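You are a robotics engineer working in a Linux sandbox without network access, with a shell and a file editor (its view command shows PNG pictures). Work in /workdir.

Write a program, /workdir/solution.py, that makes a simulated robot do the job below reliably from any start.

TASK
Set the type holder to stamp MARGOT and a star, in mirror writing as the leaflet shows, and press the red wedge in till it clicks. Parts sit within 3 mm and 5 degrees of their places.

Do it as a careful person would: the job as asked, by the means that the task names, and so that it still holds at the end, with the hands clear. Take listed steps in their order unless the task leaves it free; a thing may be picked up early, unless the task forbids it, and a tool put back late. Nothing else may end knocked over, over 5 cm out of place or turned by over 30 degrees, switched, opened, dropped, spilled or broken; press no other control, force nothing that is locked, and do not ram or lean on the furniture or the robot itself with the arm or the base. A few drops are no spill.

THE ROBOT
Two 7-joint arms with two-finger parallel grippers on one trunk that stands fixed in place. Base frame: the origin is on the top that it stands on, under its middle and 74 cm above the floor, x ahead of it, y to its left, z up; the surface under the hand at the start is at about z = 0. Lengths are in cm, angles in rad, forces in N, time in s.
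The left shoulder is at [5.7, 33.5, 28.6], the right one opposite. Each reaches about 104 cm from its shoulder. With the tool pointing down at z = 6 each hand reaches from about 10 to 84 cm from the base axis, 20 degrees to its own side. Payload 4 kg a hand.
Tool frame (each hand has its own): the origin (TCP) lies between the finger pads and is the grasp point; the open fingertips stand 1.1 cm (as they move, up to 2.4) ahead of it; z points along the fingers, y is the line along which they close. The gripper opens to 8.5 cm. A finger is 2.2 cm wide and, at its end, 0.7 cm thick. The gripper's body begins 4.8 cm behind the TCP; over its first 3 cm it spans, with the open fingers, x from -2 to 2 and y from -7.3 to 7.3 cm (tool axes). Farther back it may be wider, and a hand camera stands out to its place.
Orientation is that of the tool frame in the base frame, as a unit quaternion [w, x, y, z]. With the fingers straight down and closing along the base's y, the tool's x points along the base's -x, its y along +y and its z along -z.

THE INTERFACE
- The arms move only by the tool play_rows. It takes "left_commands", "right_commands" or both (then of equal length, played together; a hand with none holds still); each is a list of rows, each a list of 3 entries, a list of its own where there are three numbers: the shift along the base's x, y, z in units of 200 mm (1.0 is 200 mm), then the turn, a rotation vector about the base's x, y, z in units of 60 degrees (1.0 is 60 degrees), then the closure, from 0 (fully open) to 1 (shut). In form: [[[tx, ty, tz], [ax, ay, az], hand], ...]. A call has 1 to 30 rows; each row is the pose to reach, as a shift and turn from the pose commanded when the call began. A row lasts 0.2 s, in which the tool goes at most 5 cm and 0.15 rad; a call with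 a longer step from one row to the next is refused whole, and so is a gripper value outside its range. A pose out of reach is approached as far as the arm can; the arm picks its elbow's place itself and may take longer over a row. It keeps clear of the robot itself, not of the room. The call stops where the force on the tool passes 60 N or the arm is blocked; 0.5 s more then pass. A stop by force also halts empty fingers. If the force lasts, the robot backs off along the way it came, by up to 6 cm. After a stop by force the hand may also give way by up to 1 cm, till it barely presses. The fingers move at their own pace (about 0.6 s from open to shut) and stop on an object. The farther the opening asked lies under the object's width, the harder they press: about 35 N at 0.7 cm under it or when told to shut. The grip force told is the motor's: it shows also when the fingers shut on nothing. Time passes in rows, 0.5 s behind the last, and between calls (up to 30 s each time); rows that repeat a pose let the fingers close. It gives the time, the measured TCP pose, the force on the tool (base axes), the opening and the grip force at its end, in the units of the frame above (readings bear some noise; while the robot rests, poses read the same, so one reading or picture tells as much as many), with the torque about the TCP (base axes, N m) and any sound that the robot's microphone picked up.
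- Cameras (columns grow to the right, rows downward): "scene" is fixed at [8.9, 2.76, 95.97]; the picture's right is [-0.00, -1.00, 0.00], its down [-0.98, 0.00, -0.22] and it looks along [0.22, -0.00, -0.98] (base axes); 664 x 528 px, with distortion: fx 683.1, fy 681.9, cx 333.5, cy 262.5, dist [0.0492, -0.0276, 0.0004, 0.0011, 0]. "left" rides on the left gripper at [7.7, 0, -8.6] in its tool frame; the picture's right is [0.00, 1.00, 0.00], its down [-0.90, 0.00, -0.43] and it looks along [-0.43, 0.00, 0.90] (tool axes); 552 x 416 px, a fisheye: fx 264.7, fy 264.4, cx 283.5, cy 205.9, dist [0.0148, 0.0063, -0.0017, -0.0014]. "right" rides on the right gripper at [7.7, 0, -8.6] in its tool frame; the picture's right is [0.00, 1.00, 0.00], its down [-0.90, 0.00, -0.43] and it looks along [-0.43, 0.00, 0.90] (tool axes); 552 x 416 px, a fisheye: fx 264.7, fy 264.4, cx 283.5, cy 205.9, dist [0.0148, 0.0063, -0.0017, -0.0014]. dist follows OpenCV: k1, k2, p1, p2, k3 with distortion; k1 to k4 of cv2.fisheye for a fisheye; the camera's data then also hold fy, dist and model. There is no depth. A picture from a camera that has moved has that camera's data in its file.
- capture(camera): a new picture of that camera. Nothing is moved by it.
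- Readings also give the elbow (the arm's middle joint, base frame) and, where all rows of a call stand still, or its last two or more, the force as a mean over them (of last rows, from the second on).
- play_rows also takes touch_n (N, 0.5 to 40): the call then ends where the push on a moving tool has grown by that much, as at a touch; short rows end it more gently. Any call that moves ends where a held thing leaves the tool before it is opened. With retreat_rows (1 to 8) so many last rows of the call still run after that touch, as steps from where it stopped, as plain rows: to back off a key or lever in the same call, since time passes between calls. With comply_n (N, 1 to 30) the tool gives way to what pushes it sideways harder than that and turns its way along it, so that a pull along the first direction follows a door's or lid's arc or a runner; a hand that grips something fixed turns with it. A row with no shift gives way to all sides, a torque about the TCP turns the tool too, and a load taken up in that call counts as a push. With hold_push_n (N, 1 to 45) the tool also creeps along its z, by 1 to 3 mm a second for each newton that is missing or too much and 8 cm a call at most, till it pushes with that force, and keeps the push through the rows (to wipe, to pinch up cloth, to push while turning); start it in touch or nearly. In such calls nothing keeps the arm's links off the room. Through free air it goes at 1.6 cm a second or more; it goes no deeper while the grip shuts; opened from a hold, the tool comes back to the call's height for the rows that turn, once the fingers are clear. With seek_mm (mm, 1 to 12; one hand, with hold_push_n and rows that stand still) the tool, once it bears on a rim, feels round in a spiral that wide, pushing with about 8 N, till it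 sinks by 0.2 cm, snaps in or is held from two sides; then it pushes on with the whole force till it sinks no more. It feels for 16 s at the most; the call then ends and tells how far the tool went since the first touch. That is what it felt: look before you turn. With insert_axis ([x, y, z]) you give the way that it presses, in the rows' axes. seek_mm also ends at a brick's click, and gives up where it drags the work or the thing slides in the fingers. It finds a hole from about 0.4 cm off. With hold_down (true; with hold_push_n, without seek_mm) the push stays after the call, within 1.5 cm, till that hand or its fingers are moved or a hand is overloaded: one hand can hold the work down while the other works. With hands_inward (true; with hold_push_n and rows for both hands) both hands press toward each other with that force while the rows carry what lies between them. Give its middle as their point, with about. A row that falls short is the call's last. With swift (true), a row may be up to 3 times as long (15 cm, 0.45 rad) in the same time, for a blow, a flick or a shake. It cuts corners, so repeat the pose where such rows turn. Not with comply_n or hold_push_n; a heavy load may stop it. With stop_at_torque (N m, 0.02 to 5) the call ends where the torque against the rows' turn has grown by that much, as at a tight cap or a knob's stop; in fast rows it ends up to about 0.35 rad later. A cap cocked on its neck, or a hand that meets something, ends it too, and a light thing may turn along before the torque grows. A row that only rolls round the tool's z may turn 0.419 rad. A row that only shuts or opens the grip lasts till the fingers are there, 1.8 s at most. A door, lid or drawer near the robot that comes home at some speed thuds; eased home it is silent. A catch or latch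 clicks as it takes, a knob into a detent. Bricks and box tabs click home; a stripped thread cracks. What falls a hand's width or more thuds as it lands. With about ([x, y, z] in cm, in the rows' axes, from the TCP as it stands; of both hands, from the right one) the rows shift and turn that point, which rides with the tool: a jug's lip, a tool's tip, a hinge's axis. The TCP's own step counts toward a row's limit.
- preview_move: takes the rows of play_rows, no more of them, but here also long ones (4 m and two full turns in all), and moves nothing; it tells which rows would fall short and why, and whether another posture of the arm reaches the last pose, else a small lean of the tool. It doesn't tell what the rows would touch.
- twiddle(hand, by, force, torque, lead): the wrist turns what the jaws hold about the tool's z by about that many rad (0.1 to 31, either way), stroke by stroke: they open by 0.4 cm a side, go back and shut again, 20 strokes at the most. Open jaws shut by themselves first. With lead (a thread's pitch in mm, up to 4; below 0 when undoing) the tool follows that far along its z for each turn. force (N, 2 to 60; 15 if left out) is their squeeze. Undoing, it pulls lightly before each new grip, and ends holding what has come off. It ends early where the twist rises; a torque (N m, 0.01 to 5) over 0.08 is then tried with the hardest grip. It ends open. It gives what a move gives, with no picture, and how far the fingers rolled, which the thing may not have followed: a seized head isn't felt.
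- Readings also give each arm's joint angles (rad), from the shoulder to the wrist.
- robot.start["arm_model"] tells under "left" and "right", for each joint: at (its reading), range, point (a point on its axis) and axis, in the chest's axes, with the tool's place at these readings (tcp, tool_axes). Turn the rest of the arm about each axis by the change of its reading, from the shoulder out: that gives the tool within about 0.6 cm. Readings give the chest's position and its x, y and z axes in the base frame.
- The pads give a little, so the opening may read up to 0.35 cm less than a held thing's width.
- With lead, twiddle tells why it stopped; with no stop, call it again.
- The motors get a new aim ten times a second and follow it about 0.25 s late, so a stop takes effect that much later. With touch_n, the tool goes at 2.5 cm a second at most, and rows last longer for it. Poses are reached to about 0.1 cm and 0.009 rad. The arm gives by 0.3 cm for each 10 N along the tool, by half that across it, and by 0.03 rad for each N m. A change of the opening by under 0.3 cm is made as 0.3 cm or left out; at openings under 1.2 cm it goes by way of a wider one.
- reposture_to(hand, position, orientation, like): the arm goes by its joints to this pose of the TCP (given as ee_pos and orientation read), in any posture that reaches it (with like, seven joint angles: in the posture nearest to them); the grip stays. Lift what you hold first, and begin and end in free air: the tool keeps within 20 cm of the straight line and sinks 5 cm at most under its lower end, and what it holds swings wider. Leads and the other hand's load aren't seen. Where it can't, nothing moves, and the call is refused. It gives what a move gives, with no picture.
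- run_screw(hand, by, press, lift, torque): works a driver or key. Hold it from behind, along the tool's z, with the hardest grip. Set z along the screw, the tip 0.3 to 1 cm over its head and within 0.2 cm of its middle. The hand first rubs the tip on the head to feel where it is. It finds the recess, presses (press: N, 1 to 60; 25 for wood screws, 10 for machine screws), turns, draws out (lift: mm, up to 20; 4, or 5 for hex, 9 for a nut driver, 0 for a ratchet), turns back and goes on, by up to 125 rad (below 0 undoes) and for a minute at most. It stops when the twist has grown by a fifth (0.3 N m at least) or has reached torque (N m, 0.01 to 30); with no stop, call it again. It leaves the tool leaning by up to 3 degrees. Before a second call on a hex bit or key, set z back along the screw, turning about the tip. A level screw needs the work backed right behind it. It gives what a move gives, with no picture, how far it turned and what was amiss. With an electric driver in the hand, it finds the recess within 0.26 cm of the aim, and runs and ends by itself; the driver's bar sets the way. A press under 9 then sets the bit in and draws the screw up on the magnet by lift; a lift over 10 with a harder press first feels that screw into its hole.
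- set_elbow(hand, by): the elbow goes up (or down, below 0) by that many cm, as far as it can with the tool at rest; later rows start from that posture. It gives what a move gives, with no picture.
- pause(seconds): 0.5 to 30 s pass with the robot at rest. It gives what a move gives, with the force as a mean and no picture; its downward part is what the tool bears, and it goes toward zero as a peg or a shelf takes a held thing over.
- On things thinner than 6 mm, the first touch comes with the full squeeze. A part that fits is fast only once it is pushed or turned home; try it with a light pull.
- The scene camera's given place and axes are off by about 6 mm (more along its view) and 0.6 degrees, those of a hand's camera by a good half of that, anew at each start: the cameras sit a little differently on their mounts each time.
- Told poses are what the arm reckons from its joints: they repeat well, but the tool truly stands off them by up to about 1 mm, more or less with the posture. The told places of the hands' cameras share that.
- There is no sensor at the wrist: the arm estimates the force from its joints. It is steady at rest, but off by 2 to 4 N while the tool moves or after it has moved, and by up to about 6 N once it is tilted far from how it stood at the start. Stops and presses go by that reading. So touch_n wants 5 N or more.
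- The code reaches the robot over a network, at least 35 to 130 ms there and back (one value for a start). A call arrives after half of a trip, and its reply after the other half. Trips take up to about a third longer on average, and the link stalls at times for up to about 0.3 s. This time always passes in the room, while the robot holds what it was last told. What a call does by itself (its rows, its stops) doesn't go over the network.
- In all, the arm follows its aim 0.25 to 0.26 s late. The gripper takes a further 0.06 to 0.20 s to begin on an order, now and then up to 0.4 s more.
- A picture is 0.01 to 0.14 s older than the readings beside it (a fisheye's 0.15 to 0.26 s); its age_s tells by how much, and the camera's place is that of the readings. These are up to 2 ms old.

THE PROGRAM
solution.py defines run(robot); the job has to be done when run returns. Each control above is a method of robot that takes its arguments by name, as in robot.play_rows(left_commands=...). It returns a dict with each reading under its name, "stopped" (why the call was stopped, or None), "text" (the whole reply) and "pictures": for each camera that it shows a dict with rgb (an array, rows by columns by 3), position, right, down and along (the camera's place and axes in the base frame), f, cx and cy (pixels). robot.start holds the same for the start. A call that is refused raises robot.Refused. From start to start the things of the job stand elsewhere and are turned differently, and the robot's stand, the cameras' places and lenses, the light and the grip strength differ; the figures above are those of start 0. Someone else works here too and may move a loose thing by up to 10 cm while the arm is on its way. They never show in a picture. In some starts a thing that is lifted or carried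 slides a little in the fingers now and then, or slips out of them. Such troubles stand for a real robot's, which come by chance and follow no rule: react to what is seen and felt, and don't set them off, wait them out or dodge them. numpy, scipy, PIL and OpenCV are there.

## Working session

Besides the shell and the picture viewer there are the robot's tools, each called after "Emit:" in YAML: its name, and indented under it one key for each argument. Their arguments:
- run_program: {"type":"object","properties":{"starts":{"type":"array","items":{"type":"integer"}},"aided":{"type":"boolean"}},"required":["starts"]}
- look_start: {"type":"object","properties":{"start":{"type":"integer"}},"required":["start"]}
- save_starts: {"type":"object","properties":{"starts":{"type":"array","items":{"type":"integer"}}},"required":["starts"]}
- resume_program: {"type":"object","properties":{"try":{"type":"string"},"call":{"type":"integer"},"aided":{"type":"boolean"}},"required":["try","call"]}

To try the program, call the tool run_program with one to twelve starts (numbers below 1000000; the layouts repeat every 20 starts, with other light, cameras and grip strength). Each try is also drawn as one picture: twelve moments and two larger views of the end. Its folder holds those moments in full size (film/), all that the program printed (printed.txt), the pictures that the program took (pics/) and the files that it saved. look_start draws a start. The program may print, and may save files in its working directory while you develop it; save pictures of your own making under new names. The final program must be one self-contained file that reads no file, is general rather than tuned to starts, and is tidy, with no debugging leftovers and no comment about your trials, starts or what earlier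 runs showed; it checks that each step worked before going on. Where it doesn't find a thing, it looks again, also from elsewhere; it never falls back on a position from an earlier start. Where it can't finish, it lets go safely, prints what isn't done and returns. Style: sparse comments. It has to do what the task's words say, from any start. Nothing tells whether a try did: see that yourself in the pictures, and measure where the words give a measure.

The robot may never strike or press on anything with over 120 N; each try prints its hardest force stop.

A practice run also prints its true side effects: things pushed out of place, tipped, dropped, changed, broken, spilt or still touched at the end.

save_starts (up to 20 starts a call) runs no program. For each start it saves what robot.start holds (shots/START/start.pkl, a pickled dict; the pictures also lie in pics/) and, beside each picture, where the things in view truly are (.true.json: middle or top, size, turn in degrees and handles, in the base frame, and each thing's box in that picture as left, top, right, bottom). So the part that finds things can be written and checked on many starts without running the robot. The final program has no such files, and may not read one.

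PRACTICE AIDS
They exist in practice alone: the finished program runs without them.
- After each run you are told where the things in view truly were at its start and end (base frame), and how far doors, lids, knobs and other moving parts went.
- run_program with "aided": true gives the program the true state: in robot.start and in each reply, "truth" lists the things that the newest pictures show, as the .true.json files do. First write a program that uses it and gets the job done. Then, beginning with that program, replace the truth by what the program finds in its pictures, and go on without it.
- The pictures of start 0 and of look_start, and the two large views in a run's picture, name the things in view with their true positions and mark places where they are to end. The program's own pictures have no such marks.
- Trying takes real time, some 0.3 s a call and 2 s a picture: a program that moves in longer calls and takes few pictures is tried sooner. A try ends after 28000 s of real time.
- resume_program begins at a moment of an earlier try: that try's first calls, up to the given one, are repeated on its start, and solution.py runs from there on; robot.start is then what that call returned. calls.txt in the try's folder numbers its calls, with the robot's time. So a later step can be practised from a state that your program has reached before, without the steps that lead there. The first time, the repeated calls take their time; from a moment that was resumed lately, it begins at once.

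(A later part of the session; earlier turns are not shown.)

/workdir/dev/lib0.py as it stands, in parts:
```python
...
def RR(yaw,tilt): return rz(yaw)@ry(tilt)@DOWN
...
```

View /workdir/dev/a.png

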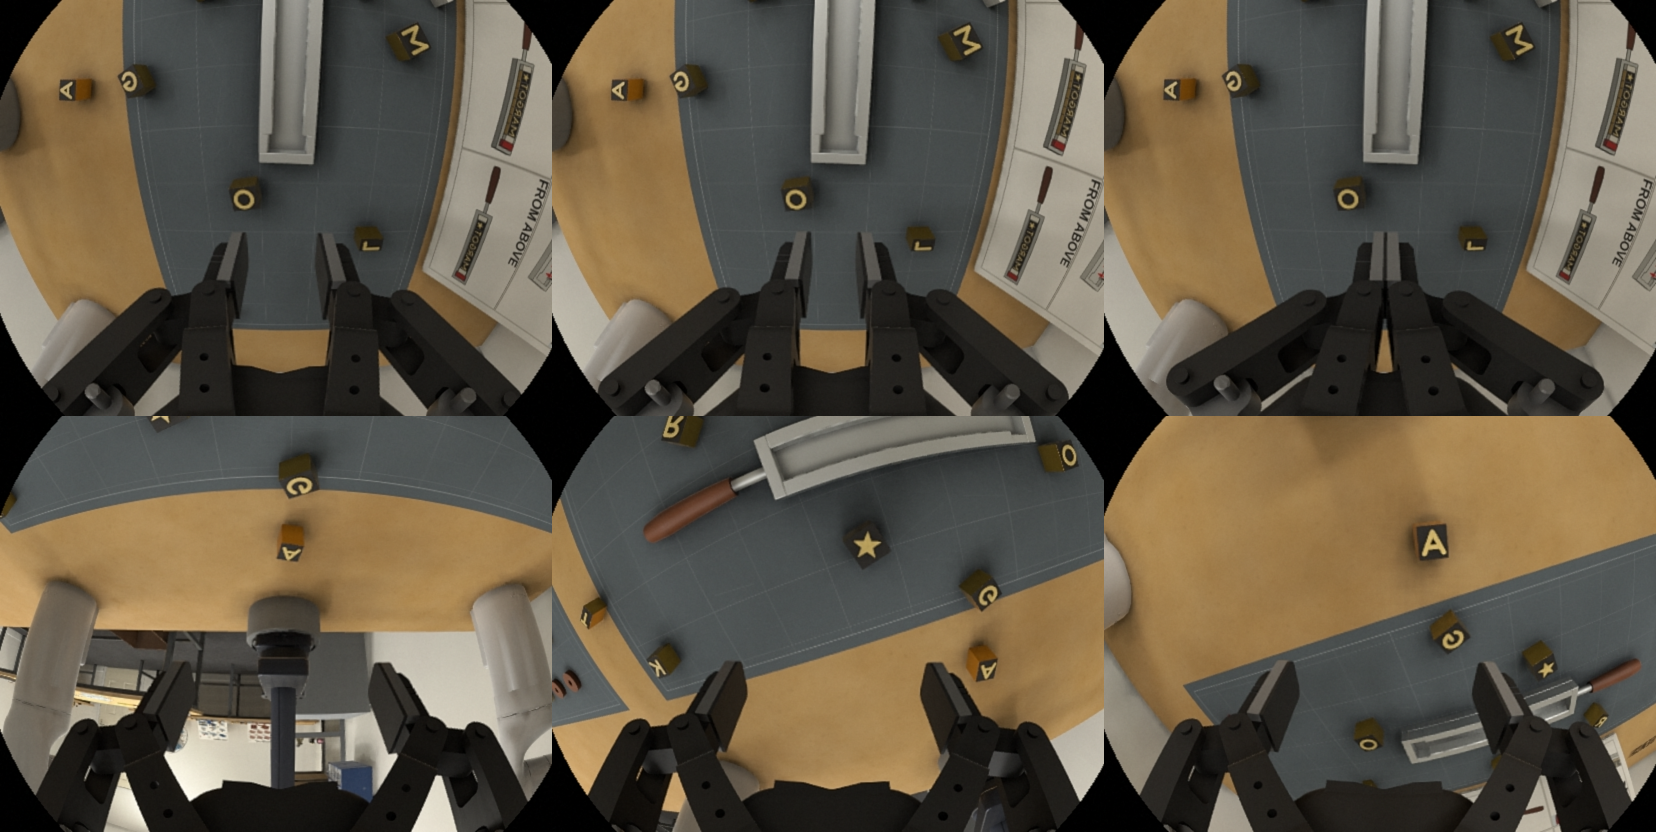

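```bash
cd /workdir; cat > dev/kin0.py <<'E'
import numpy as np, pickle
from scipy.spatial.transform import Rotation as Rot
from lib0 import RR
class Kin:
    def __init__(s,start,name):
        m=start['arm_model'][name]; C=np.array(start['chest axes']).T; o=np.array(start['chest position'])
        s.at=np.array(m['at']); s.rng=np.array(m['range']); s.pt=np.array(m['point'])@C.T+o; s.ax=np.array(m['axis'])@C.T
        s.ax/=np.linalg.norm(s.ax,axis=1)[:,None]
        s.tcp=C@m['tcp']+o; s.R=C@np.array(m['tool_axes']).T
    def fk(s,q):
        R=np.eye(3); t=np.zeros(3); P=[];A=[]
        for i in range(7):
            P.append(R@s.pt[i]+t); A.append(R@s.ax[i])
            Ri=Rot.from_rotvec(s.ax[i]*(q[i]-s.at[i])).as_matrix()
            t=t+R@(s.pt[i]-Ri@s.pt[i]); R=R@Ri
        return R@s.tcp+t,R@s.R,np.array(P),np.array(A)
    def jac(s,q):
        p,R,P,A=s.fk(q)
        return p,R,np.vstack([np.cross(A,p-P).T/100,A.T])
    def step(s,q,pt,Rt,w=np.ones(7),q0=None,k=0):
        for it in range(4):
            p,R,J=s.jac(q)
            e=np.r_[(pt-p)/100,Rot.from_matrix(Rt@R.T).as_rotvec()]
            Ji=(w[:,None]*J.T)@np.linalg.inv(J@(w[:,None]*J.T)+1e-6*np.eye(6))
            dq=Ji@e
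            if k and it==0: dq+=(np.eye(7)-Ji@J)@(k*(q0-q))
            q=q+dq
        return q
E
cat > dev/t1.py <<'E'
from kin0 import *
np.set_printoptions(precision=3,suppress=True,linewidth=200)
d=pickle.load(open('../shots/0/start.pkl','rb'))
K=Kin(d,'right')
seq=[([42.07,-18.54,33.72],0,0,[-0.248, 0.279, -0.829, 1.529, 0.206, 1.424, 2.55]),
([35,-10,15],-90,0,[0.325, 0.398, -0.452, 1.981, 0.237, 0.813, 0.661]),
([22,0,15],-180,-40,[0.623,0.696,-0.182,1.674,-0.374,1.311,-0.599]),
([25,10,10],-200,0,[1.237,0.623,0.134,1.719,-0.112,0.812,-1.405]),
([40,20,10],-100,0,[0.869,0.969,-0.307,1.025,0.269,1.187,0.248]),
([20,-5,10],-20,0,[0.546,0.475,-0.735,2.218,0.553,0.628,1.11]),
([35,-15,10],-250,0,[0.84,0.419,0.374,2.162,-0.267,0.602,-1.492]),
([30,0,10],-90,30,[-0.009,0.658,-0.885,2.3,1.22,0.098,-0.307]),
([30,0,10],-90,50,[0.037,0.742,-0.447,2.471,1.026,-0.618,0.223])]
for a,b in zip(seq,seq[1:]):
    q=np.array(a[3]); n=30
    for i in range(1,n+1):
        f=i/n; q=K.step(q,np.array(a[0])*(1-f)+np.array(b[0])*f,RR(a[1]*(1-f)+b[1]*f,a[2]*(1-f)+b[2]*f))
    print(np.array(b[3]),q,K.fk(np.array(b[3]))[0]-b[0],K.fk(q)[2][3],K.fk(np.array(b[3]))[2][3])
E
cd dev; python3 t1.py
```

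```text
[ 0.325  0.398 -0.452  1.981  0.237  0.813  0.661] [ 0.321  0.398 -0.454  1.982  0.237  0.812  0.662] [-0.002  0.058  0.024] [ 21.419 -28.488  67.477] [ 21.393 -28.432  67.481]
[ 0.623  0.696 -0.182  1.674 -0.374  1.311 -0.599] [ 0.616  0.701 -0.195  1.671 -0.367  1.313 -0.607] [0.074 0.031 0.029] [ 28.37  -17.811  60.829] [ 28.144 -17.74   60.952]
[ 1.237  0.623  0.134  1.719 -0.112  0.812 -1.405] [ 1.244  0.619  0.14   1.725 -0.112  0.805 -1.401] [ 0.041  0.007 -0.046] [14.366 -9.964 62.798] [14.565 -9.907 62.71 ]
[ 0.869  0.969 -0.307  1.025  0.269  1.187  0.248] [ 0.87   0.968 -0.306  1.024  0.271  1.186  0.245] [-0.118 -0.073 -0.104] [28.698 -6.946 52.611] [28.741 -6.943 52.567]
[ 0.546  0.475 -0.735  2.218  0.553  0.628  1.11 ] [ 0.545  0.48  -0.735  2.214  0.551  0.633  1.112] [-0.033  0.023  0.073] [ 22.654 -23.708  66.1  ] [ 22.476 -23.791  66.199]
[ 0.84   0.419  0.374  2.162 -0.267  0.602 -1.492] [ 0.847  0.422  0.387  2.157 -0.274  0.608 -1.487] [-0.145  0.005 -0.015] [ 17.987 -20.282  66.866] [ 17.986 -20.472  66.929]
[-0.009  0.658 -0.885  2.3    1.22   0.098 -0.307] [-0.013  0.66  -0.889  2.301  1.242  0.099 -0.323] [0.014 0.022 0.001] [ 31.404 -34.088  62.117] [ 31.327 -33.982  62.178]
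[ 0.037  0.742 -0.447  2.471  1.026 -0.618  0.223] [ 0.084  0.726 -0.379  2.473  1.063 -0.657  0.181] [0.033 0.118 0.103] [ 33.712 -31.229  60.199] [ 34.225 -32.537  59.788]
```

```bash
cd /workdir; cat > dev/lib1.py <<'E'
import numpy as np, cv2, pickle, time
from scipy.spatial.transform import Rotation as Rot
DOWN = np.diag([-1., 1., -1.])
CAM_AT = np.array([7.7, 0, -8.6])
def rz(a): return Rot.from_euler('z', a, degrees=True).as_matrix()
def ry(a): return Rot.from_euler('y', a, degrees=True).as_matrix()
def rx(a): return Rot.from_euler('x', a, degrees=True).as_matrix()
def RR(yaw,tilt): return rz(yaw)@ry(tilt)@DOWN
class Arm:
    def __init__(s, robot, name):
        s.robot=robot; s.name=name; s.read(robot.start); s.grip=0.0; s.sync(); s.yaw=0; s.tilt=0; s.angles()
    def sync(s): s.cp=s.p.copy(); s.cR=s.R.copy()
    def angles(s):
        M=s.R@DOWN; y=np.degrees(np.arctan2(-M[0,1],M[1,1])); s.yaw=s.yaw+(y-s.yaw+180)%360-180
        M=rz(-s.yaw)@M; s.tilt=np.degrees(np.arctan2(M[0,2],M[2,2]))
    def read(s, r):
        s.r=r
        s.p=np.array(r[s.name+'_ee_pos'],float)
        s.R=Rot.from_quat(r[s.name+'_orientation'],scalar_first=True).as_matrix()
        s.q=np.array(r[s.name+'_joint angles']); s.f=np.array(r[s.name+'_ft_force']); s.open=r[s.name+'_opening']
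    def play(s, poses, **k):
        rows=[[((p-s.cp)/20).tolist(),(Rot.from_matrix(R@s.cR.T).as_rotvec()/(np.pi/3)).tolist(),s.grip] for p,R in poses]
        r=s.robot.play_rows(**{s.name+'_commands':rows},**k); s.read(r)
        s.cp,s.cR=np.array(poses[-1][0],float),poses[-1][1]
        if r['stopped']: print('STOP',r['stopped']); s.sync()
        return r
    def rows(s,p,yaw,tilt,step=4.0,turn=7.5):
        d=np.array(p,float)-s.cp
        n=int(max(1,np.ceil(np.linalg.norm(d)/step),np.ceil(np.hypot(yaw-s.yaw,tilt-s.tilt)/turn)))
        return [(s.cp+d*i/n,s.yaw+(yaw-s.yaw)*i/n,s.tilt+(tilt-s.tilt)*i/n) for i in range(1,n+1)]
    def go(s,p,yaw=None,tilt=None,grip=None,step=4.0,turn=7.5,**k):
        yaw=s.yaw if yaw is None else yaw; tilt=s.tilt if tilt is None else tilt
        if grip is not None: s.grip=grip
        W=s.rows(p,yaw,tilt,step,turn)
        for i in range(0,len(W),20):
            ch=W[i:i+20]
            r=s.play([(p,RR(y,t)) for p,y,t in ch],**k); s.yaw,s.tilt=ch[-1][1:]
            if r['stopped']: s.angles(); break
        return r
    def jaws(s,g):
        s.grip=g; return s.play([(s.cp,s.cR)])
    def cam_to(s,c,yaw,tilt,**k):
        return s.go(np.array(c)-RR(yaw,tilt)@CAM_AT,yaw,tilt,**k)
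    def snap(s):
        r=s.robot.capture(camera=s.name); p=dict(r['pictures'][s.name]); p['tcp']=s.p.copy(); p['R']=s.R.copy(); p['truth']=r.get('truth'); p['open']=s.open; p['arm']=s.name
        return p
np.set_printoptions(precision=3,suppress=True,linewidth=200)
E
cat dev/lib1.py > solution.py; cat >> solution.py <<'E'
def run(robot):
    a=Arm(robot,'right'); l=Arm(robot,'left')
    l.go([35,35,30])
    rng=np.random.default_rng(0)
    res={}
    def note(k,t):
        res.setdefault(k,[]).append(np.r_[(a.p-t)*10,np.degrees(Rot.from_matrix(a.R@RR(a.yaw,0).T).as_rotvec())])
    for i in range(12):
        t=np.array([rng.uniform(28,40),rng.uniform(-15,5),8.0]); y=rng.uniform(-150,-20)
        a.go(t+[0,0,1.0],y); note('arrive',t+[0,0,1])
        a.go(t,step=0.3); note('down',t)
        robot.pause(seconds=2); a.play([(a.cp,a.cR)]); note('pause',t)
        R=a.cR
        a.play([(t+0.25*(1-k/12)*np.array([np.cos(k*np.pi/2),np.sin(k*np.pi/2),0]),R) for k in range(13)]); note('dither',t)
        a.go(t-[0,0,0.3],step=0.1); note('dither,down .3',t-[0,0,.3])
        a.go(t+[0,0,1.0]); a.go(t+[0,0,0.5],step=.25); e=a.p-a.cp
        a.go(t-e,step=.25); note('corr1',t); e=a.p-a.cp
        a.go(t-e-[0,0,.3],step=.1); note('corr2',t-[0,0,.3])
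        a.go(t+[0,0,1.0]); a.go(t,step=0.05); note('slowdown',t)
    for k,v in res.items():
        v=np.array(v); print(k,'rms',np.sqrt((v**2).mean(0)),'max',abs(v).max(0))
    print(np.array(res['down'])[:,:3].T); print(np.array(res['dither'])[:,:3].T)
    a.go([35,-10,15],-90); print(a.q,a.r['right_elbow'])
    r=robot.set_elbow(hand='right',by=-3); a.read(r); print(a.p,a.q,a.r['right_elbow'],r['clock'])
    r=robot.set_elbow(hand='right',by=10); a.read(r); print(a.p,a.q,a.r['right_elbow'],r['clock']); print(r['text'][-300:])
    r=robot.reposture_to(hand='right',position=a.p.tolist(),orientation=r['right_orientation'],like=[1.0,0.45,0.6,2.0,-0.3,0.8,1.0]); a.read(r); print(a.p,a.q,a.r['right_elbow'],r['clock']); print(r['text'][-300:])
    r=robot.reposture_to(hand='right',position=[30,5,10],orientation=[0,1,0,0],like=[1.0,0.6,0.0,1.8,0,0.7,-1.0]); a.read(r); print(a.p,a.q,a.r['right_elbow'],r['clock']); print(r['text'][-300:])
E
```

```text
(no output)
```

Emit:
run_program:
  starts: [10]
  aided: true

```text
start 10: the program crashed; ended at 373 s after 159 calls; force stops 0; side effects: none; picture: runs/007_start10/film.png
truly, at the start (base frame, cm): type holder middle [34.2, -6.6, 1.0], turned -113.0 degrees; blank spacer middle [49.7, 6.3, 1.1], turned 113.0 degrees; star type middle [42.3, -44.1, 1.3], turned 113.0 degrees; letter t type middle [20.0, -26.2, 1.3], turned -11.0 degrees; letter o type middle [37.1, -41.0, 1.3], turned -36.0 degrees; letter g type middle [13.8, -7.6, 1.3], turned 34.0 degrees; letter r type middle [34.6, -29.0, 1.3], turned 180.0 degrees; letter a type middle [45.6, -13.2, 1.3], turned 156.0 degrees; letter m type middle [21.4, 7.6, 1.3], turned -69.0 degrees; blank spacer middle [46.9, 1.5, 1.1], turned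 136.0 degrees; locking wedge middle [21.9, 1.8, 0.7], turned 122.0 degrees; name stamp leaflet middle [60.1, -17.9, 13.3], turned -91.0 degrees; letter l type middle [43.0, -30.5, 1.3], turned -90.0 degrees
truly, at the end (base frame, cm): type holder middle [34.2, -6.6, 1.0], turned -113.0 degrees; blank spacer middle [49.7, 6.3, 1.1], turned 113.0 degrees; star type middle [42.3, -44.1, 1.3], turned 113.0 degrees; letter t type middle [20.0, -26.2, 1.3], turned -11.0 degrees; letter o type middle [37.1, -41.0, 1.3], turned -36.0 degrees; letter g type middle [13.8, -7.6, 1.3], turned 34.0 degrees; letter r type middle [34.6, -29.0, 1.3], turned 180.0 degrees; letter a type middle [45.6, -13.2, 1.3], turned 156.0 degrees; letter m type middle [21.4, 7.6, 1.3], turned -69.0 degrees; blank spacer middle [46.9, 1.5, 1.1], turned 136.0 degrees; locking wedge middle [21.9, 1.8, 0.7], turned 122.0 degrees; cream leather ring middle [35.5, 32.9, 0.5], turned -90.0 degrees; black leather ring middle [35.5, 39.7, 0.5], turned -90.0 degrees; brown leather ring middle [28.0, 32.9, 0.5], turned -90.0 degrees; brown leather ring middle [43.0, 32.9, 0.5], turned -90.0 degrees; brown leather ring middle [28.0, 39.7, 0.5], turned -90.0 degrees
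STOP stopped in row 10 (right hand): the arm was blocked (hand on something outside); the commanded pose is now the measured one
STOP stopped in row 5 (right hand): the arm was blocked (hand on something outside); the commanded pose is now the measured one
STOP stopped in row 2 (right hand): the arm was blocked (hand on something outside); the commanded pose is now the measured one
Traceback (most recent call last):
  File "solution.py", line 57, in run
    a.go(t+[0,0,1.0],y); note('arrive',t+[0,0,1])
    ~~~~^^^^^^^^^^^^^^^
  File "solution.py", line 37, in go
    r=s.play([(p,RR(y,t)) for p,y,t in ch],**k); s.yaw,s.tilt=ch[-1][1:]
  File "solution.py", line 23, in play
    r=s.robot.play_rows(**{s.name+'_commands':rows},**k); s.read(r)
Refused: row 1 steps farther than a row can; nothing moved
```

```bash
cd /workdir; tail -12 runs/007_start10/calls.txt; head -20 runs/007_start10/calls.txt
```

```text
147 358.9 s play_rows
148 360.3 s play_rows
149 361.7 s play_rows
150 363.0 s play_rows
151 364.4 s play_rows
152 365.7 s play_rows
153 367.1 s play_rows
154 368.4 s play_rows
155 369.6 s play_rows
156 370.7 s play_rows
157 372.1 s play_rows
158 373.0 s play_rows
1 4.8 s play_rows
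2 11.1 s play_rows
3 12.4 s play_rows
4 15.0 s pause
5 15.7 s play_rows
6 18.9 s play_rows
7 20.0 s play_rows
8 20.8 s play_rows
9 21.7 s play_rows
10 22.9 s play_rows
11 24.0 s play_rows
12 25.2 s play_rows
13 26.3 s play_rows
14 28.1 s play_rows
15 29.8 s play_rows
16 31.6 s play_rows
17 33.3 s play_rows
18 35.1 s play_rows
19 36.8 s play_rows
20 38.5 s play_rows
```

View /workdir/runs/007_start10/film.png

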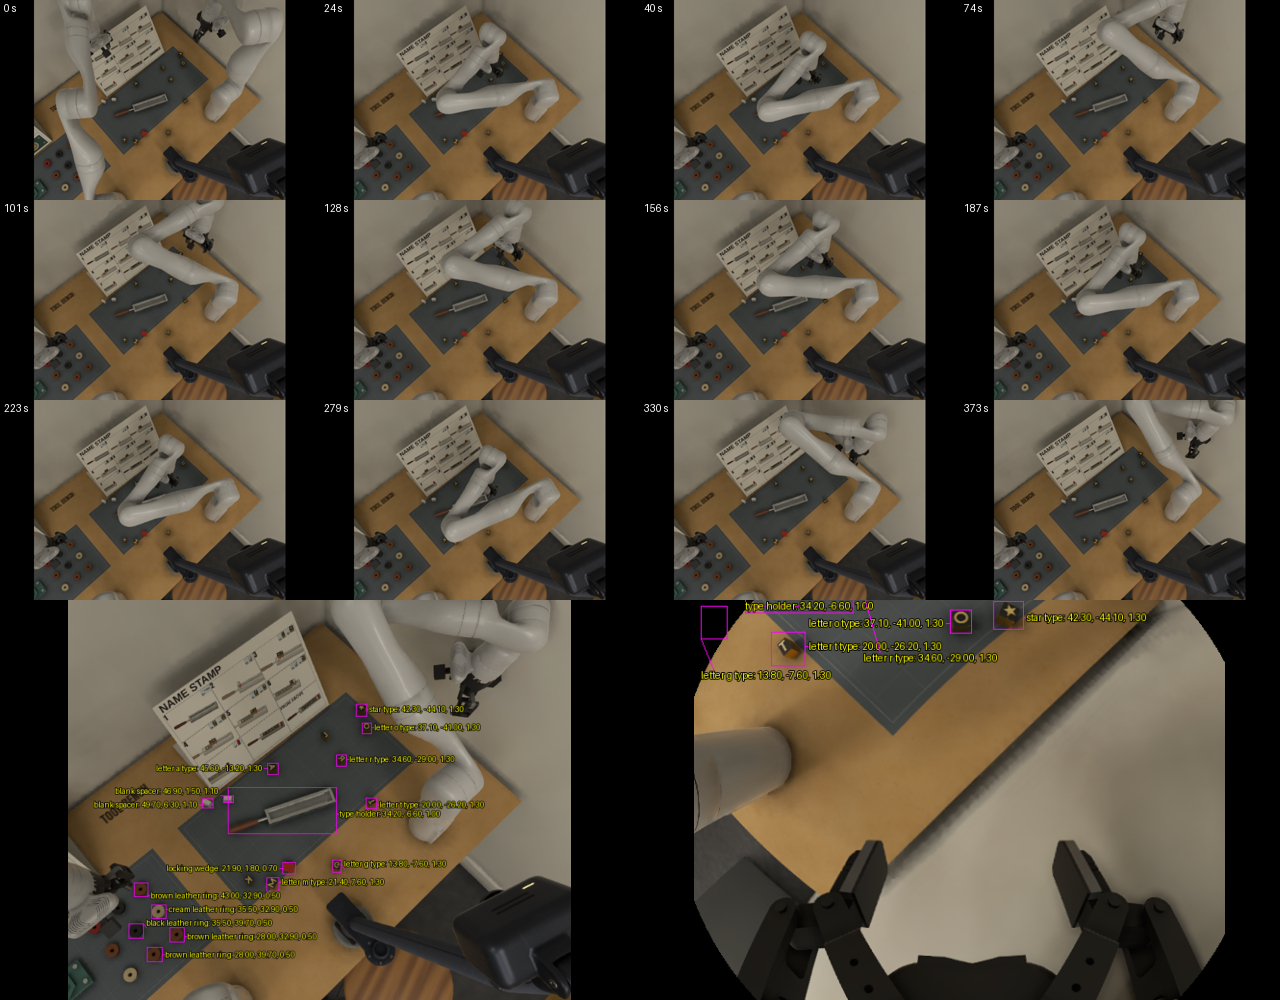

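```bash
cd /workdir; python3 - <<'E'
s=open('dev/lib1.py').read()
s=s.replace("""        if r['stopped']: print('STOP',r['stopped']); s.sync()
""","""        if r['stopped']: print('STOP',r['stopped']); s.sync()
        elif np.linalg.norm(s.p-s.cp)>0.6 and not k:
            print(r['text'],s.cp); raise RuntimeError('short')
""")
open('dev/lib1.py','w').write(s)
t=open('solution.py').read(); t=t[t.index('def run(robot)'):]
t=t.replace("rng.uniform(-15,5)","rng.uniform(-3,8)").replace("rng.uniform(-150,-20)","rng.uniform(-180,-70)").replace('range(12):','range(10):')
open('solution.py','w').write(s+t)
E
```

```text
(no output)
```

Emit:
run_program:
  starts: [0]
  aided: true

```text
start 0: the program ran to its end; ended at 230 s after 127 calls; force stops 0; side effects: none; picture: runs/008_start0/film.png
truly, at the start (base frame, cm): type holder middle [35.6, 6.5, 1.0], turned -92.0 degrees; blank spacer middle [47.5, 7.2, 1.1], turned 35.0 degrees; star type middle [29.0, 6.4, 1.3], turned 105.0 degrees; letter t type middle [33.4, 32.3, 1.3], turned 26.0 degrees; letter o type middle [31.9, -11.0, 1.3], turned 98.0 degrees; letter g type middle [23.1, -1.0, 1.3], turned 24.0 degrees; letter r type middle [41.6, 15.0, 1.3], turned 49.0 degrees; letter a type middle [16.0, -0.5, 1.3], turned 78.0 degrees; letter m type middle [44.6, 2.0, 1.3], turned -56.0 degrees; blank spacer middle [41.0, 6.5, 1.1], turned -163.0 degrees; locking wedge middle [28.1, -26.5, 0.7], turned -51.0 degrees; letter l type middle [43.0, -15.5, 1.3], turned -90.0 degrees; name stamp leaflet middle [60.4, 0.5, 13.3], turned -90.0 degrees; letter k type middle [26.0, 26.5, 1.3], turned -90.0 degrees; brown leather ring middle [43.0, 47.9, 0.5], turned -90.0 degrees; cream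 leather ring middle [35.5, 47.9, 0.5], turned -90.0 degrees
truly, at the end (base frame, cm): type holder middle [35.6, 6.5, 1.0], turned -92.0 degrees; blank spacer middle [47.5, 7.2, 1.1], turned 35.0 degrees; star type middle [29.0, 6.4, 1.3], turned 105.0 degrees; letter t type middle [33.4, 32.3, 1.3], turned 26.0 degrees; letter o type middle [31.9, -11.0, 1.3], turned 98.0 degrees; letter g type middle [23.1, -1.0, 1.3], turned 24.0 degrees; letter r type middle [41.6, 15.0, 1.3], turned 49.0 degrees; letter a type middle [16.0, -0.5, 1.3], turned 78.0 degrees; letter m type middle [44.6, 2.0, 1.3], turned -56.0 degrees; blank spacer middle [41.0, 6.5, 1.1], turned -163.0 degrees; locking wedge middle [28.1, -26.5, 0.7], turned -51.0 degrees; letter k type middle [26.0, 26.5, 1.3], turned -90.0 degrees; letter l type middle [43.0, -15.5, 1.3], turned -90.0 degrees; name stamp leaflet middle [60.4, 0.5, 13.3], turned -90.0 degrees; cream leather ring middle [35.5, 47.9, 0.5], turned -90.0 degrees; brown leather ring middle [28.0, 47.9, 0.5], turned -90.0 degrees
] max [0.579 0.596 0.7   0.348 0.256 0.272]
down rms [0.243 0.203 0.345 0.133 0.117 0.185] max [0.383 0.355 0.6   0.235 0.253 0.322]
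pause rms [0.192 0.202 0.365 0.134 0.127 0.185] max [0.365 0.35  0.6   0.234 0.253 0.322]
dither rms [0.401 0.201 0.341 0.134 0.127 0.185] max [0.679 0.34  0.7   0.234 0.253 0.322]
dither,down .3 rms [0.36  0.266 0.414 0.144 0.121 0.185] max [0.579 0.45  0.7   0.234 0.253 0.322]
corr1 rms [0.363 0.417 0.318 0.126 0.119 0.165] max [0.635 0.831 0.8   0.226 0.253 0.322]
corr2 rms [0.448 0.27  0.297 0.14  0.121 0.165] max [0.8   0.55  0.5   0.235 0.253 0.322]
slowdown rms [0.216 0.25  0.44  0.142 0.134 0.165] max [0.411 0.596 1.    0.235 0.253 0.322]
[[ 0.265 -0.383  0.104 -0.209 -0.189 -0.379 -0.265  0.086  0.254 -0.   ]
 [ 0.223  0.04   0.355 -0.144  0.106  0.25  -0.296  0.031  0.095 -0.21 ]
 [ 0.2    0.4    0.6   -0.1   -0.1   -0.2   -0.4    0.1    0.6   -0.2  ]]
[[-0.235 -0.183 -0.296 -0.309 -0.489 -0.679  0.135 -0.414 -0.446 -0.5  ]
 [ 0.323  0.34   0.055  0.156  0.006  0.05   0.204  0.131  0.095  0.29 ]
 [ 0.5    0.7    0.4    0.3    0.1    0.1    0.2    0.1    0.3    0.1  ]]
[ 0.229  0.417 -0.579  1.984  0.305  0.822  0.595] [22.4, -29.8, 67.21]
[34.97 -9.97 15.05] [-0.045  0.576 -1.023  1.969  0.609  0.941  0.286] [28.39, -34.78, 64.21] 218.1
[34.96 -9.99 14.98] [ 0.415  0.38  -0.325  1.984  0.161  0.801  0.74 ] [20.32, -27.29, 67.7] 220.2
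: 8.53
right_finger_force: 0.2
right_joint angles: [0.415, 0.38, -0.325, 1.984, 0.161, 0.801, 0.74]
right_elbow: [20.32, -27.29, 67.7]
right hand out of reach, approached as far as the arm can: row 1
chest position: [-0.02, 0.01, 28.58]
chest axes: [[1.0, 0.0, 0.0], [0.0, 1.0, 0.0], [0.0, 0.0, 1.0]]
[ 34.92 -10.01  14.96] [ 1.002  0.37   0.44   2.005 -0.218  0.813  1.138] [14.79, -20.31, 67.7] 223.0
[0.6, -0.1, 1.6]
right_moment: [0.14, -0.03, -0.08]
right_opening: 8.53
right_finger_force: 0.1
right_joint angles: [1.002, 0.37, 0.44, 2.005, -0.218, 0.813, 1.138]
right_elbow: [14.79, -20.31, 67.7]
chest position: [-0.02, 0.01, 28.58]
chest axes: [[1.0, 0.0, 0.0], [0.0, 1.0, 0.0], [0.0, 0.0, 1.0]]
[30.02  4.95 10.02] [ 1.005  0.585 -0.003  1.792  0.01   0.764 -1.012] [18.9, -13.7, 63.71] 229.9
[0.9, -0.4, 1.6]
right_moment: [0.16, 0.14, -0.08]
right_opening: 8.53
right_finger_force: 0.1
right_joint angles: [1.005, 0.585, -0.003, 1.792, 0.01, 0.764, -1.012]
right_elbow: [18.9, -13.7, 63.71]
chest position: [-0.02, 0.01, 28.58]
chest axes: [[1.0, 0.0, 0.0], [0.0, 1.0, 0.0], [0.0, 0.0, 1.0]]
```

```bash
cd /workdir; cat dev/lib1.py > solution.py; cat >> solution.py <<'E'
def run(robot):
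    r=Arm(robot,'right'); a=Arm(robot,'left')
    r.go([46,-30,36])
    T=robot.start['truth']; pics=[]
    def get(n,k=0): return [t for t in T if n in t['name']][k]
    def snap(n): p=a.snap(); p['name']=n; pics.append(p); return p
    H=get('holder'); hy=H['yaw']; ex=rz(hy)@[1,0,0]; h0=np.array([*H['centre'][:2],0])-3.35*ex
    sp=sorted([t for t in T if 'spacer' in t['name']],key=lambda t:-t['centre'][1])
    seq=[sp[0],get('star')]+[get('letter '+c) for c in 'togram']+[sp[1]]
    a.go([35,20,12],90)
    u=0
    for t in seq:
        w=t['size'][0]; yaw=(t['yaw']+180+20)%360-20
        if 'spacer' in t['name'] and yaw>200: yaw-=180
        off=1.2-w/2
        c=np.array([*t['centre'][:2],0])+rz(yaw)@[-off,0,0]
        a.go([*c[:2],9],yaw,grip=0.5); snap('pre '+t['name'])
        a.go([*c[:2],3.75],step=2); a.jaws(0.83); o=a.open; ff=a.r['left_finger_force']
        a.go([*c[:2],7.0],step=2); snap('held '+t['name'])
        gap=0.7
        g=h0+ex*(u+w/2+off+gap)
        a.go([*g[:2],7.0],hy+180); a.go([*g[:2],6.1],step=.3); snap('hover '+t['name'])
        rr=a.go([*g[:2],4.4],step=.2,touch_n=7); print(t['name'],'open',o,ff,'down',a.p,a.f)
        if a.p[2]>5.2:
            rr=a.play([(a.cp,a.cR)]*3,hold_push_n=10,seek_mm=4); print(rr['text'][-400:],a.p); a.sync()
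        g=a.cp-ex*(gap+0.05)+[0,0,0.08]; a.go(g,step=.2); print('   slid',a.p,a.f); snap('slid '+t['name'])
        a.jaws(0.64); a.go(a.cp+[0,0,4],step=1); p=snap('after '+t['name'])
        print('   ',[(x['name'],x['centre'],x['yaw'],x['tilt'],x['foot_top_z']) for x in p['truth'] if x['name'] in (t['name'],'type holder')])
        u+=w
    pickle.dump(pics,open('pics.pkl','wb'))
E
```

```text
(no output)
```

Emit:
run_program:
  starts: [2]
  aided: true

```text
start 2: the program ran to its end; ended at 167 s after 140 calls; force stops 0; side effects: none; picture: runs/009_start2/film.png
truly, at the start (base frame, cm): type holder middle [35.0, 5.8, 1.0], turned -90.0 degrees; blank spacer middle [36.4, 31.5, 1.1], turned 104.0 degrees; star type middle [23.4, -17.9, 1.3], turned 55.0 degrees; letter t type middle [26.9, -9.2, 1.3], turned -95.0 degrees; letter o type middle [29.5, 5.8, 1.3], turned -34.0 degrees; letter g type middle [26.3, 14.7, 1.3], turned -52.0 degrees; letter r type middle [42.8, 2.9, 1.3], turned -147.0 degrees; letter a type middle [20.9, -3.1, 1.3], turned -142.0 degrees; letter m type middle [42.1, 15.9, 1.3], turned -151.0 degrees; blank spacer middle [25.2, -28.8, 1.1], turned 75.0 degrees; locking wedge middle [26.3, -2.6, 0.7], turned 86.0 degrees; letter l type middle [43.0, -15.5, 1.3], turned -90.0 degrees; name stamp leaflet middle [59.4, -1.4, 13.3], turned -89.0 degrees; letter k type middle [26.0, 26.5, 1.3], turned -90.0 degrees; brown leather ring middle [43.0, 47.9, 0.5], turned -90.0 degrees; cream leather ring middle [35.5, 47.9, 0.5], turned -90.0 degrees
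truly, at the end (base frame, cm): type holder middle [35.0, 5.8, 1.0], turned -90.0 degrees; blank spacer middle [35.0, 7.7, 1.9], turned 90.0 degrees; star type middle [24.5, -16.9, 1.3], turned 34.0 degrees; letter t type middle [35.0, 5.2, 2.1], turned -90.0 degrees; letter o type middle [35.0, 3.5, 2.1], turned -90.0 degrees; letter g type middle [35.0, 1.6, 2.1], turned -90.0 degrees; letter r type middle [35.0, -0.1, 2.1], turned -90.0 degrees; letter a type middle [35.0, -1.9, 2.1], turned -90.0 degrees; letter m type middle [35.0, -4.0, 2.1], turned -90.0 degrees; blank spacer middle [35.0, -5.8, 1.9], turned 90.0 degrees; locking wedge middle [26.3, -2.6, 0.7], turned 86.0 degrees; letter l type middle [43.0, -15.5, 1.3], turned -90.0 degrees; name stamp leaflet middle [59.4, -1.4, 13.3], turned -89.0 degrees
ank spacer open 2.21 19.2 down [35.02  7.31  4.53] [1.1 1.1 2.5]
   slid [35.    7.96  4.53] [-0.6 -2.6  1.5]
    [('type holder', [35.0, 5.8, 1.0], -90.0, 0, [0.0, 2.0]), ('blank spacer', [35.0, 8.6, 1.9], 90.0, 0, [0.8, 3.1]), ('blank spacer', [25.2, -28.8, 1.1], 75.0, 0, [0.0, 2.3])]
STOP stopped in row 4 (left hand): the held thing left the tool; the commanded pose is now the measured one
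STOP stopped in row 9 (left hand): the force on the tool changed by as much as was asked; the commanded pose now lies on the row's line, as far along as the tool got
star type open 2.21 23.0 down [34.99  6.01  4.85] [0.2 1.2 1.6]
   slid [35.    6.64  5.1 ] [-1.3 -3.6  4.2]
    [('type holder', [35.0, 5.8, 1.0], -90.0, 0, [0.0, 2.0]), ('star type', [24.5, -16.9, 1.3], 34.0, 0, [0.0, 2.5])]
letter t type open 2.21 22.7 down [35.04  3.87  4.52] [0.5 1.2 2.7]
   slid [35.01  4.68  4.55] [-0.1  0.3  0.1]
    [('type holder', [35.0, 5.8, 1.0], -90.0, 0, [0.0, 2.0]), ('letter t type', [35.0, 5.1, 2.1], -90.0, 0, [0.8, 3.3])]
letter o type open 2.21 23.2 down [35.04  2.45  4.51] [-0.1 -0.1  3.5]
   slid [34.96  3.24  4.52] [ 0.3 -1.  -0.5]
    [('type holder', [35.0, 5.8, 1.0], -90.0, 0, [0.0, 2.0]), ('letter o type', [35.0, 3.3, 2.1], -90.0, 0, [0.8, 3.3])]
letter g type open 2.21 22.4 down [34.99  0.44  4.56] [-1.2  1.2  3.1]
   slid [35.    1.26  4.55] [-0.3  0.2 -0.2]
    [('type holder', [35.0, 5.8, 1.0], -90.0, 0, [0.0, 2.0]), ('letter g type', [35.0, 1.5, 2.1], -90.0, 0, [0.8, 3.3])]
letter r type open 2.21 22.0 down [35.02 -1.3   4.51] [0.3 1.7 2.5]
   slid [35.   -0.51  4.5 ] [-1.  -1.6  0.6]
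    [('type holder', [35.0, 5.8, 1.0], -90.0, 0, [0.0, 2.0]), ('letter r type', [35.0, -0.1, 2.1], -90.0, 0, [0.8, 3.3])]
letter a type open 2.21 22.6 down [35.03 -2.86  4.48] [-0.9  0.4  2.2]
   slid [34.97 -2.1   4.47] [ 0.5  0.3 -0.4]
    [('type holder', [35.0, 5.8, 1.0], -90.0, 0, [0.0, 2.0]), ('letter a type', [35.0, -1.9, 2.1], -90.0, 0, [0.8, 3.3])]
letter m type open 2.21 22.1 down [35.05 -4.81  4.74] [-0.7  2.6  5.9]
   slid [35.03 -4.26  4.75] [-0.3 -0.9  5.8]
    [('type holder', [35.0, 5.8, 1.0], -90.0, 0, [0.0, 2.0]), ('letter m type', [35.0, -4.3, 2.1], -90.0, 0, [0.8, 3.3])]
blank spacer open 2.21 19.7 down [34.99 -7.12  4.48] [-0.2 -0.4  2.6]
   slid [35.01 -6.3   4.49] [ 0.3  0.8 -0.4]
    [('type holder', [35.0, 5.8, 1.0], -90.0, 0, [0.0, 2.0]), ('blank spacer', [35.0, 7.7, 1.9], 90.0, 0, [0.8, 3.1]), ('blank spacer', [35.0, -5.8, 1.9], 90.0, 0, [0.8, 3.1])]
```

```bash
cd /workdir; python3 -c "
import cv2,numpy as np,pickle
P=pickle.load(open('runs/009_start2/pics.pkl','rb'))
rows=[]
for k in (0,1,2,7,8):
  ims=[cv2.resize(p['rgb'][90:330,163:403,::-1],None,fx=1.6,fy=1.6,interpolation=cv2.INTER_CUBIC) for p in P[5*k:5*k+5]]
  rows.append(np.hstack(ims))
cv2.imwrite('dev/a.png',np.clip(np.vstack(rows)*1.3,0,255).astype(np.uint8))
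"
```

```text
(no output)
```

View /workdir/dev/a.png

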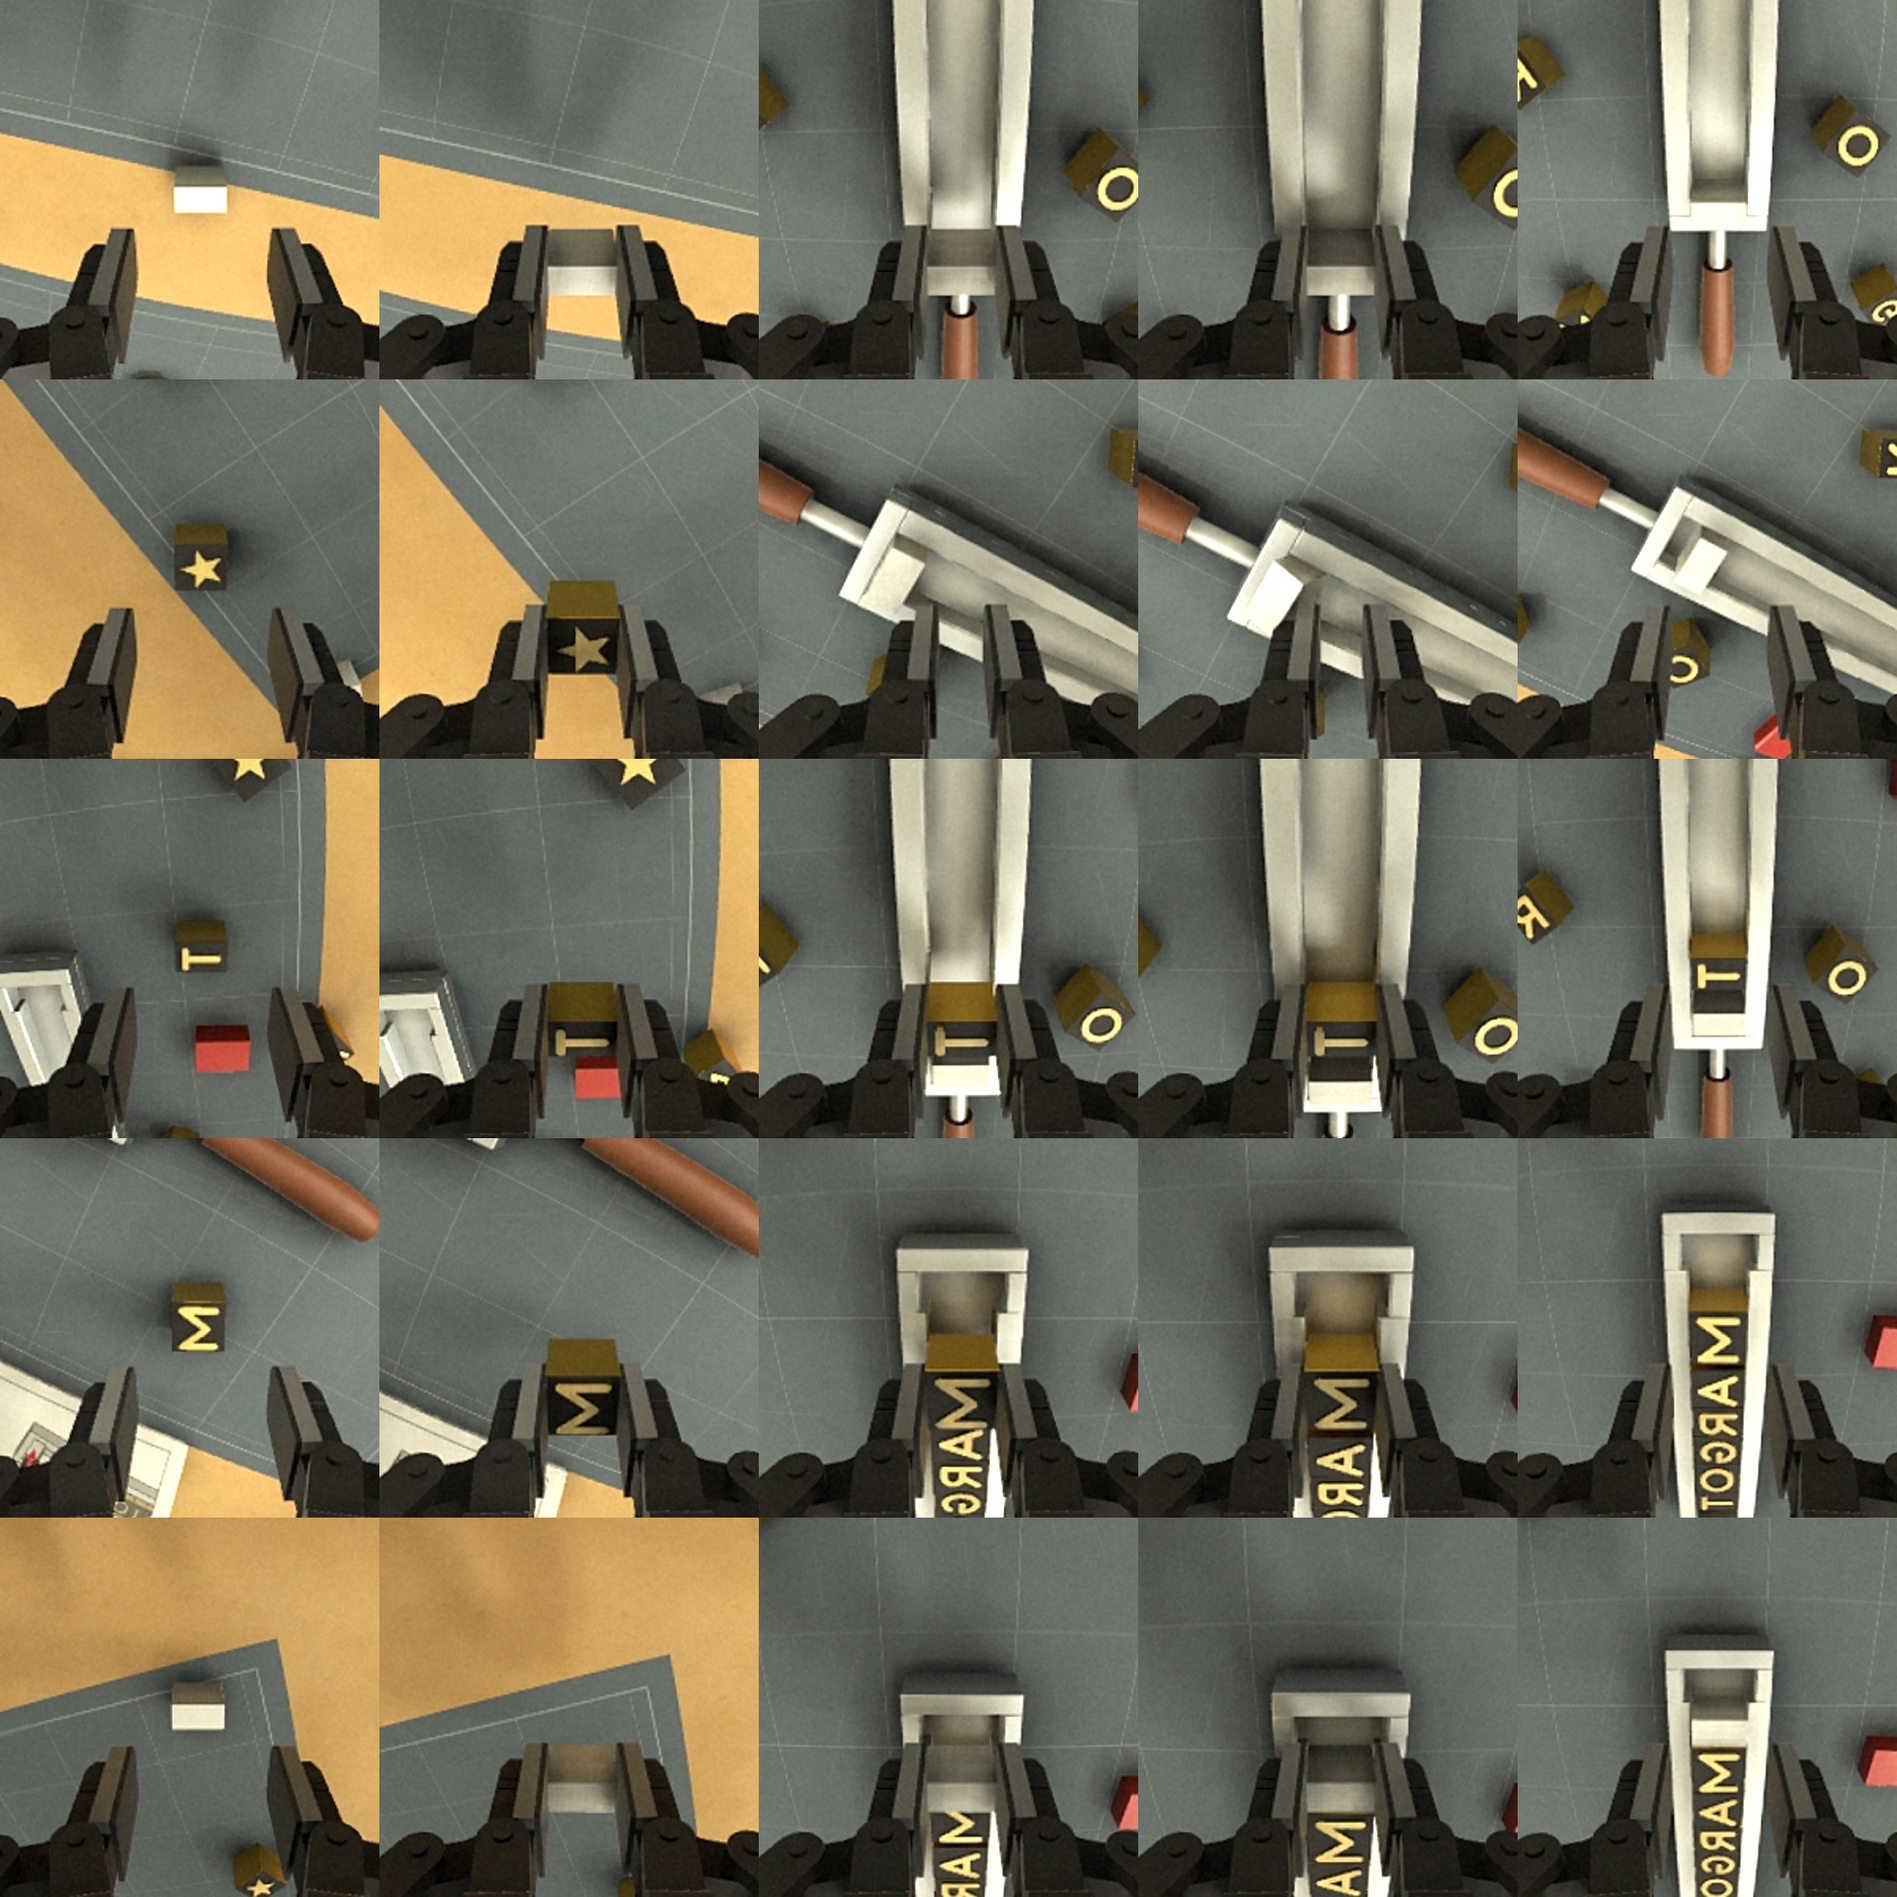

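```bash
cd /workdir; ls -l --time-style=full-iso runs/009_start2/ runs/009_start2/pics | awk '{print $7,$9}' | sed -n '2,9p;$p'; python3 -c "
import cv2,numpy as np,glob
a=cv2.imread('runs/004_start0/pics/021_right.png')[25:135,228:338]
b=cv2.imread('runs/004_start0/pics/051_right.png')[110:220,222:332]
import pickle
P=pickle.load(open('runs/009_start2/pics.pkl','rb'))
c=P[10]['rgb'][250:300,272:332,::-1]; c=cv2.resize(c,(110,110),interpolation=cv2.INTER_CUBIC)
im=np.hstack([cv2.resize(x,None,fx=6,fy=6,interpolation=cv2.INTER_CUBIC) for x in (a,b,c)])
cv2.imwrite('dev/a.png',np.clip(im*1.4,0,255).astype(np.uint8))
"
```

```text
 
00:00:00.000000000 calls.txt
17:33:00.147215579 film
00:00:00.000000000 film.png
17:32:30.092075720 pics
17:32:30.119214481 pics.pkl
17:32:30.099214481 printed.txt
17:25:58.367164359 solution.py
00:00:00.000000000 164_left.png
```

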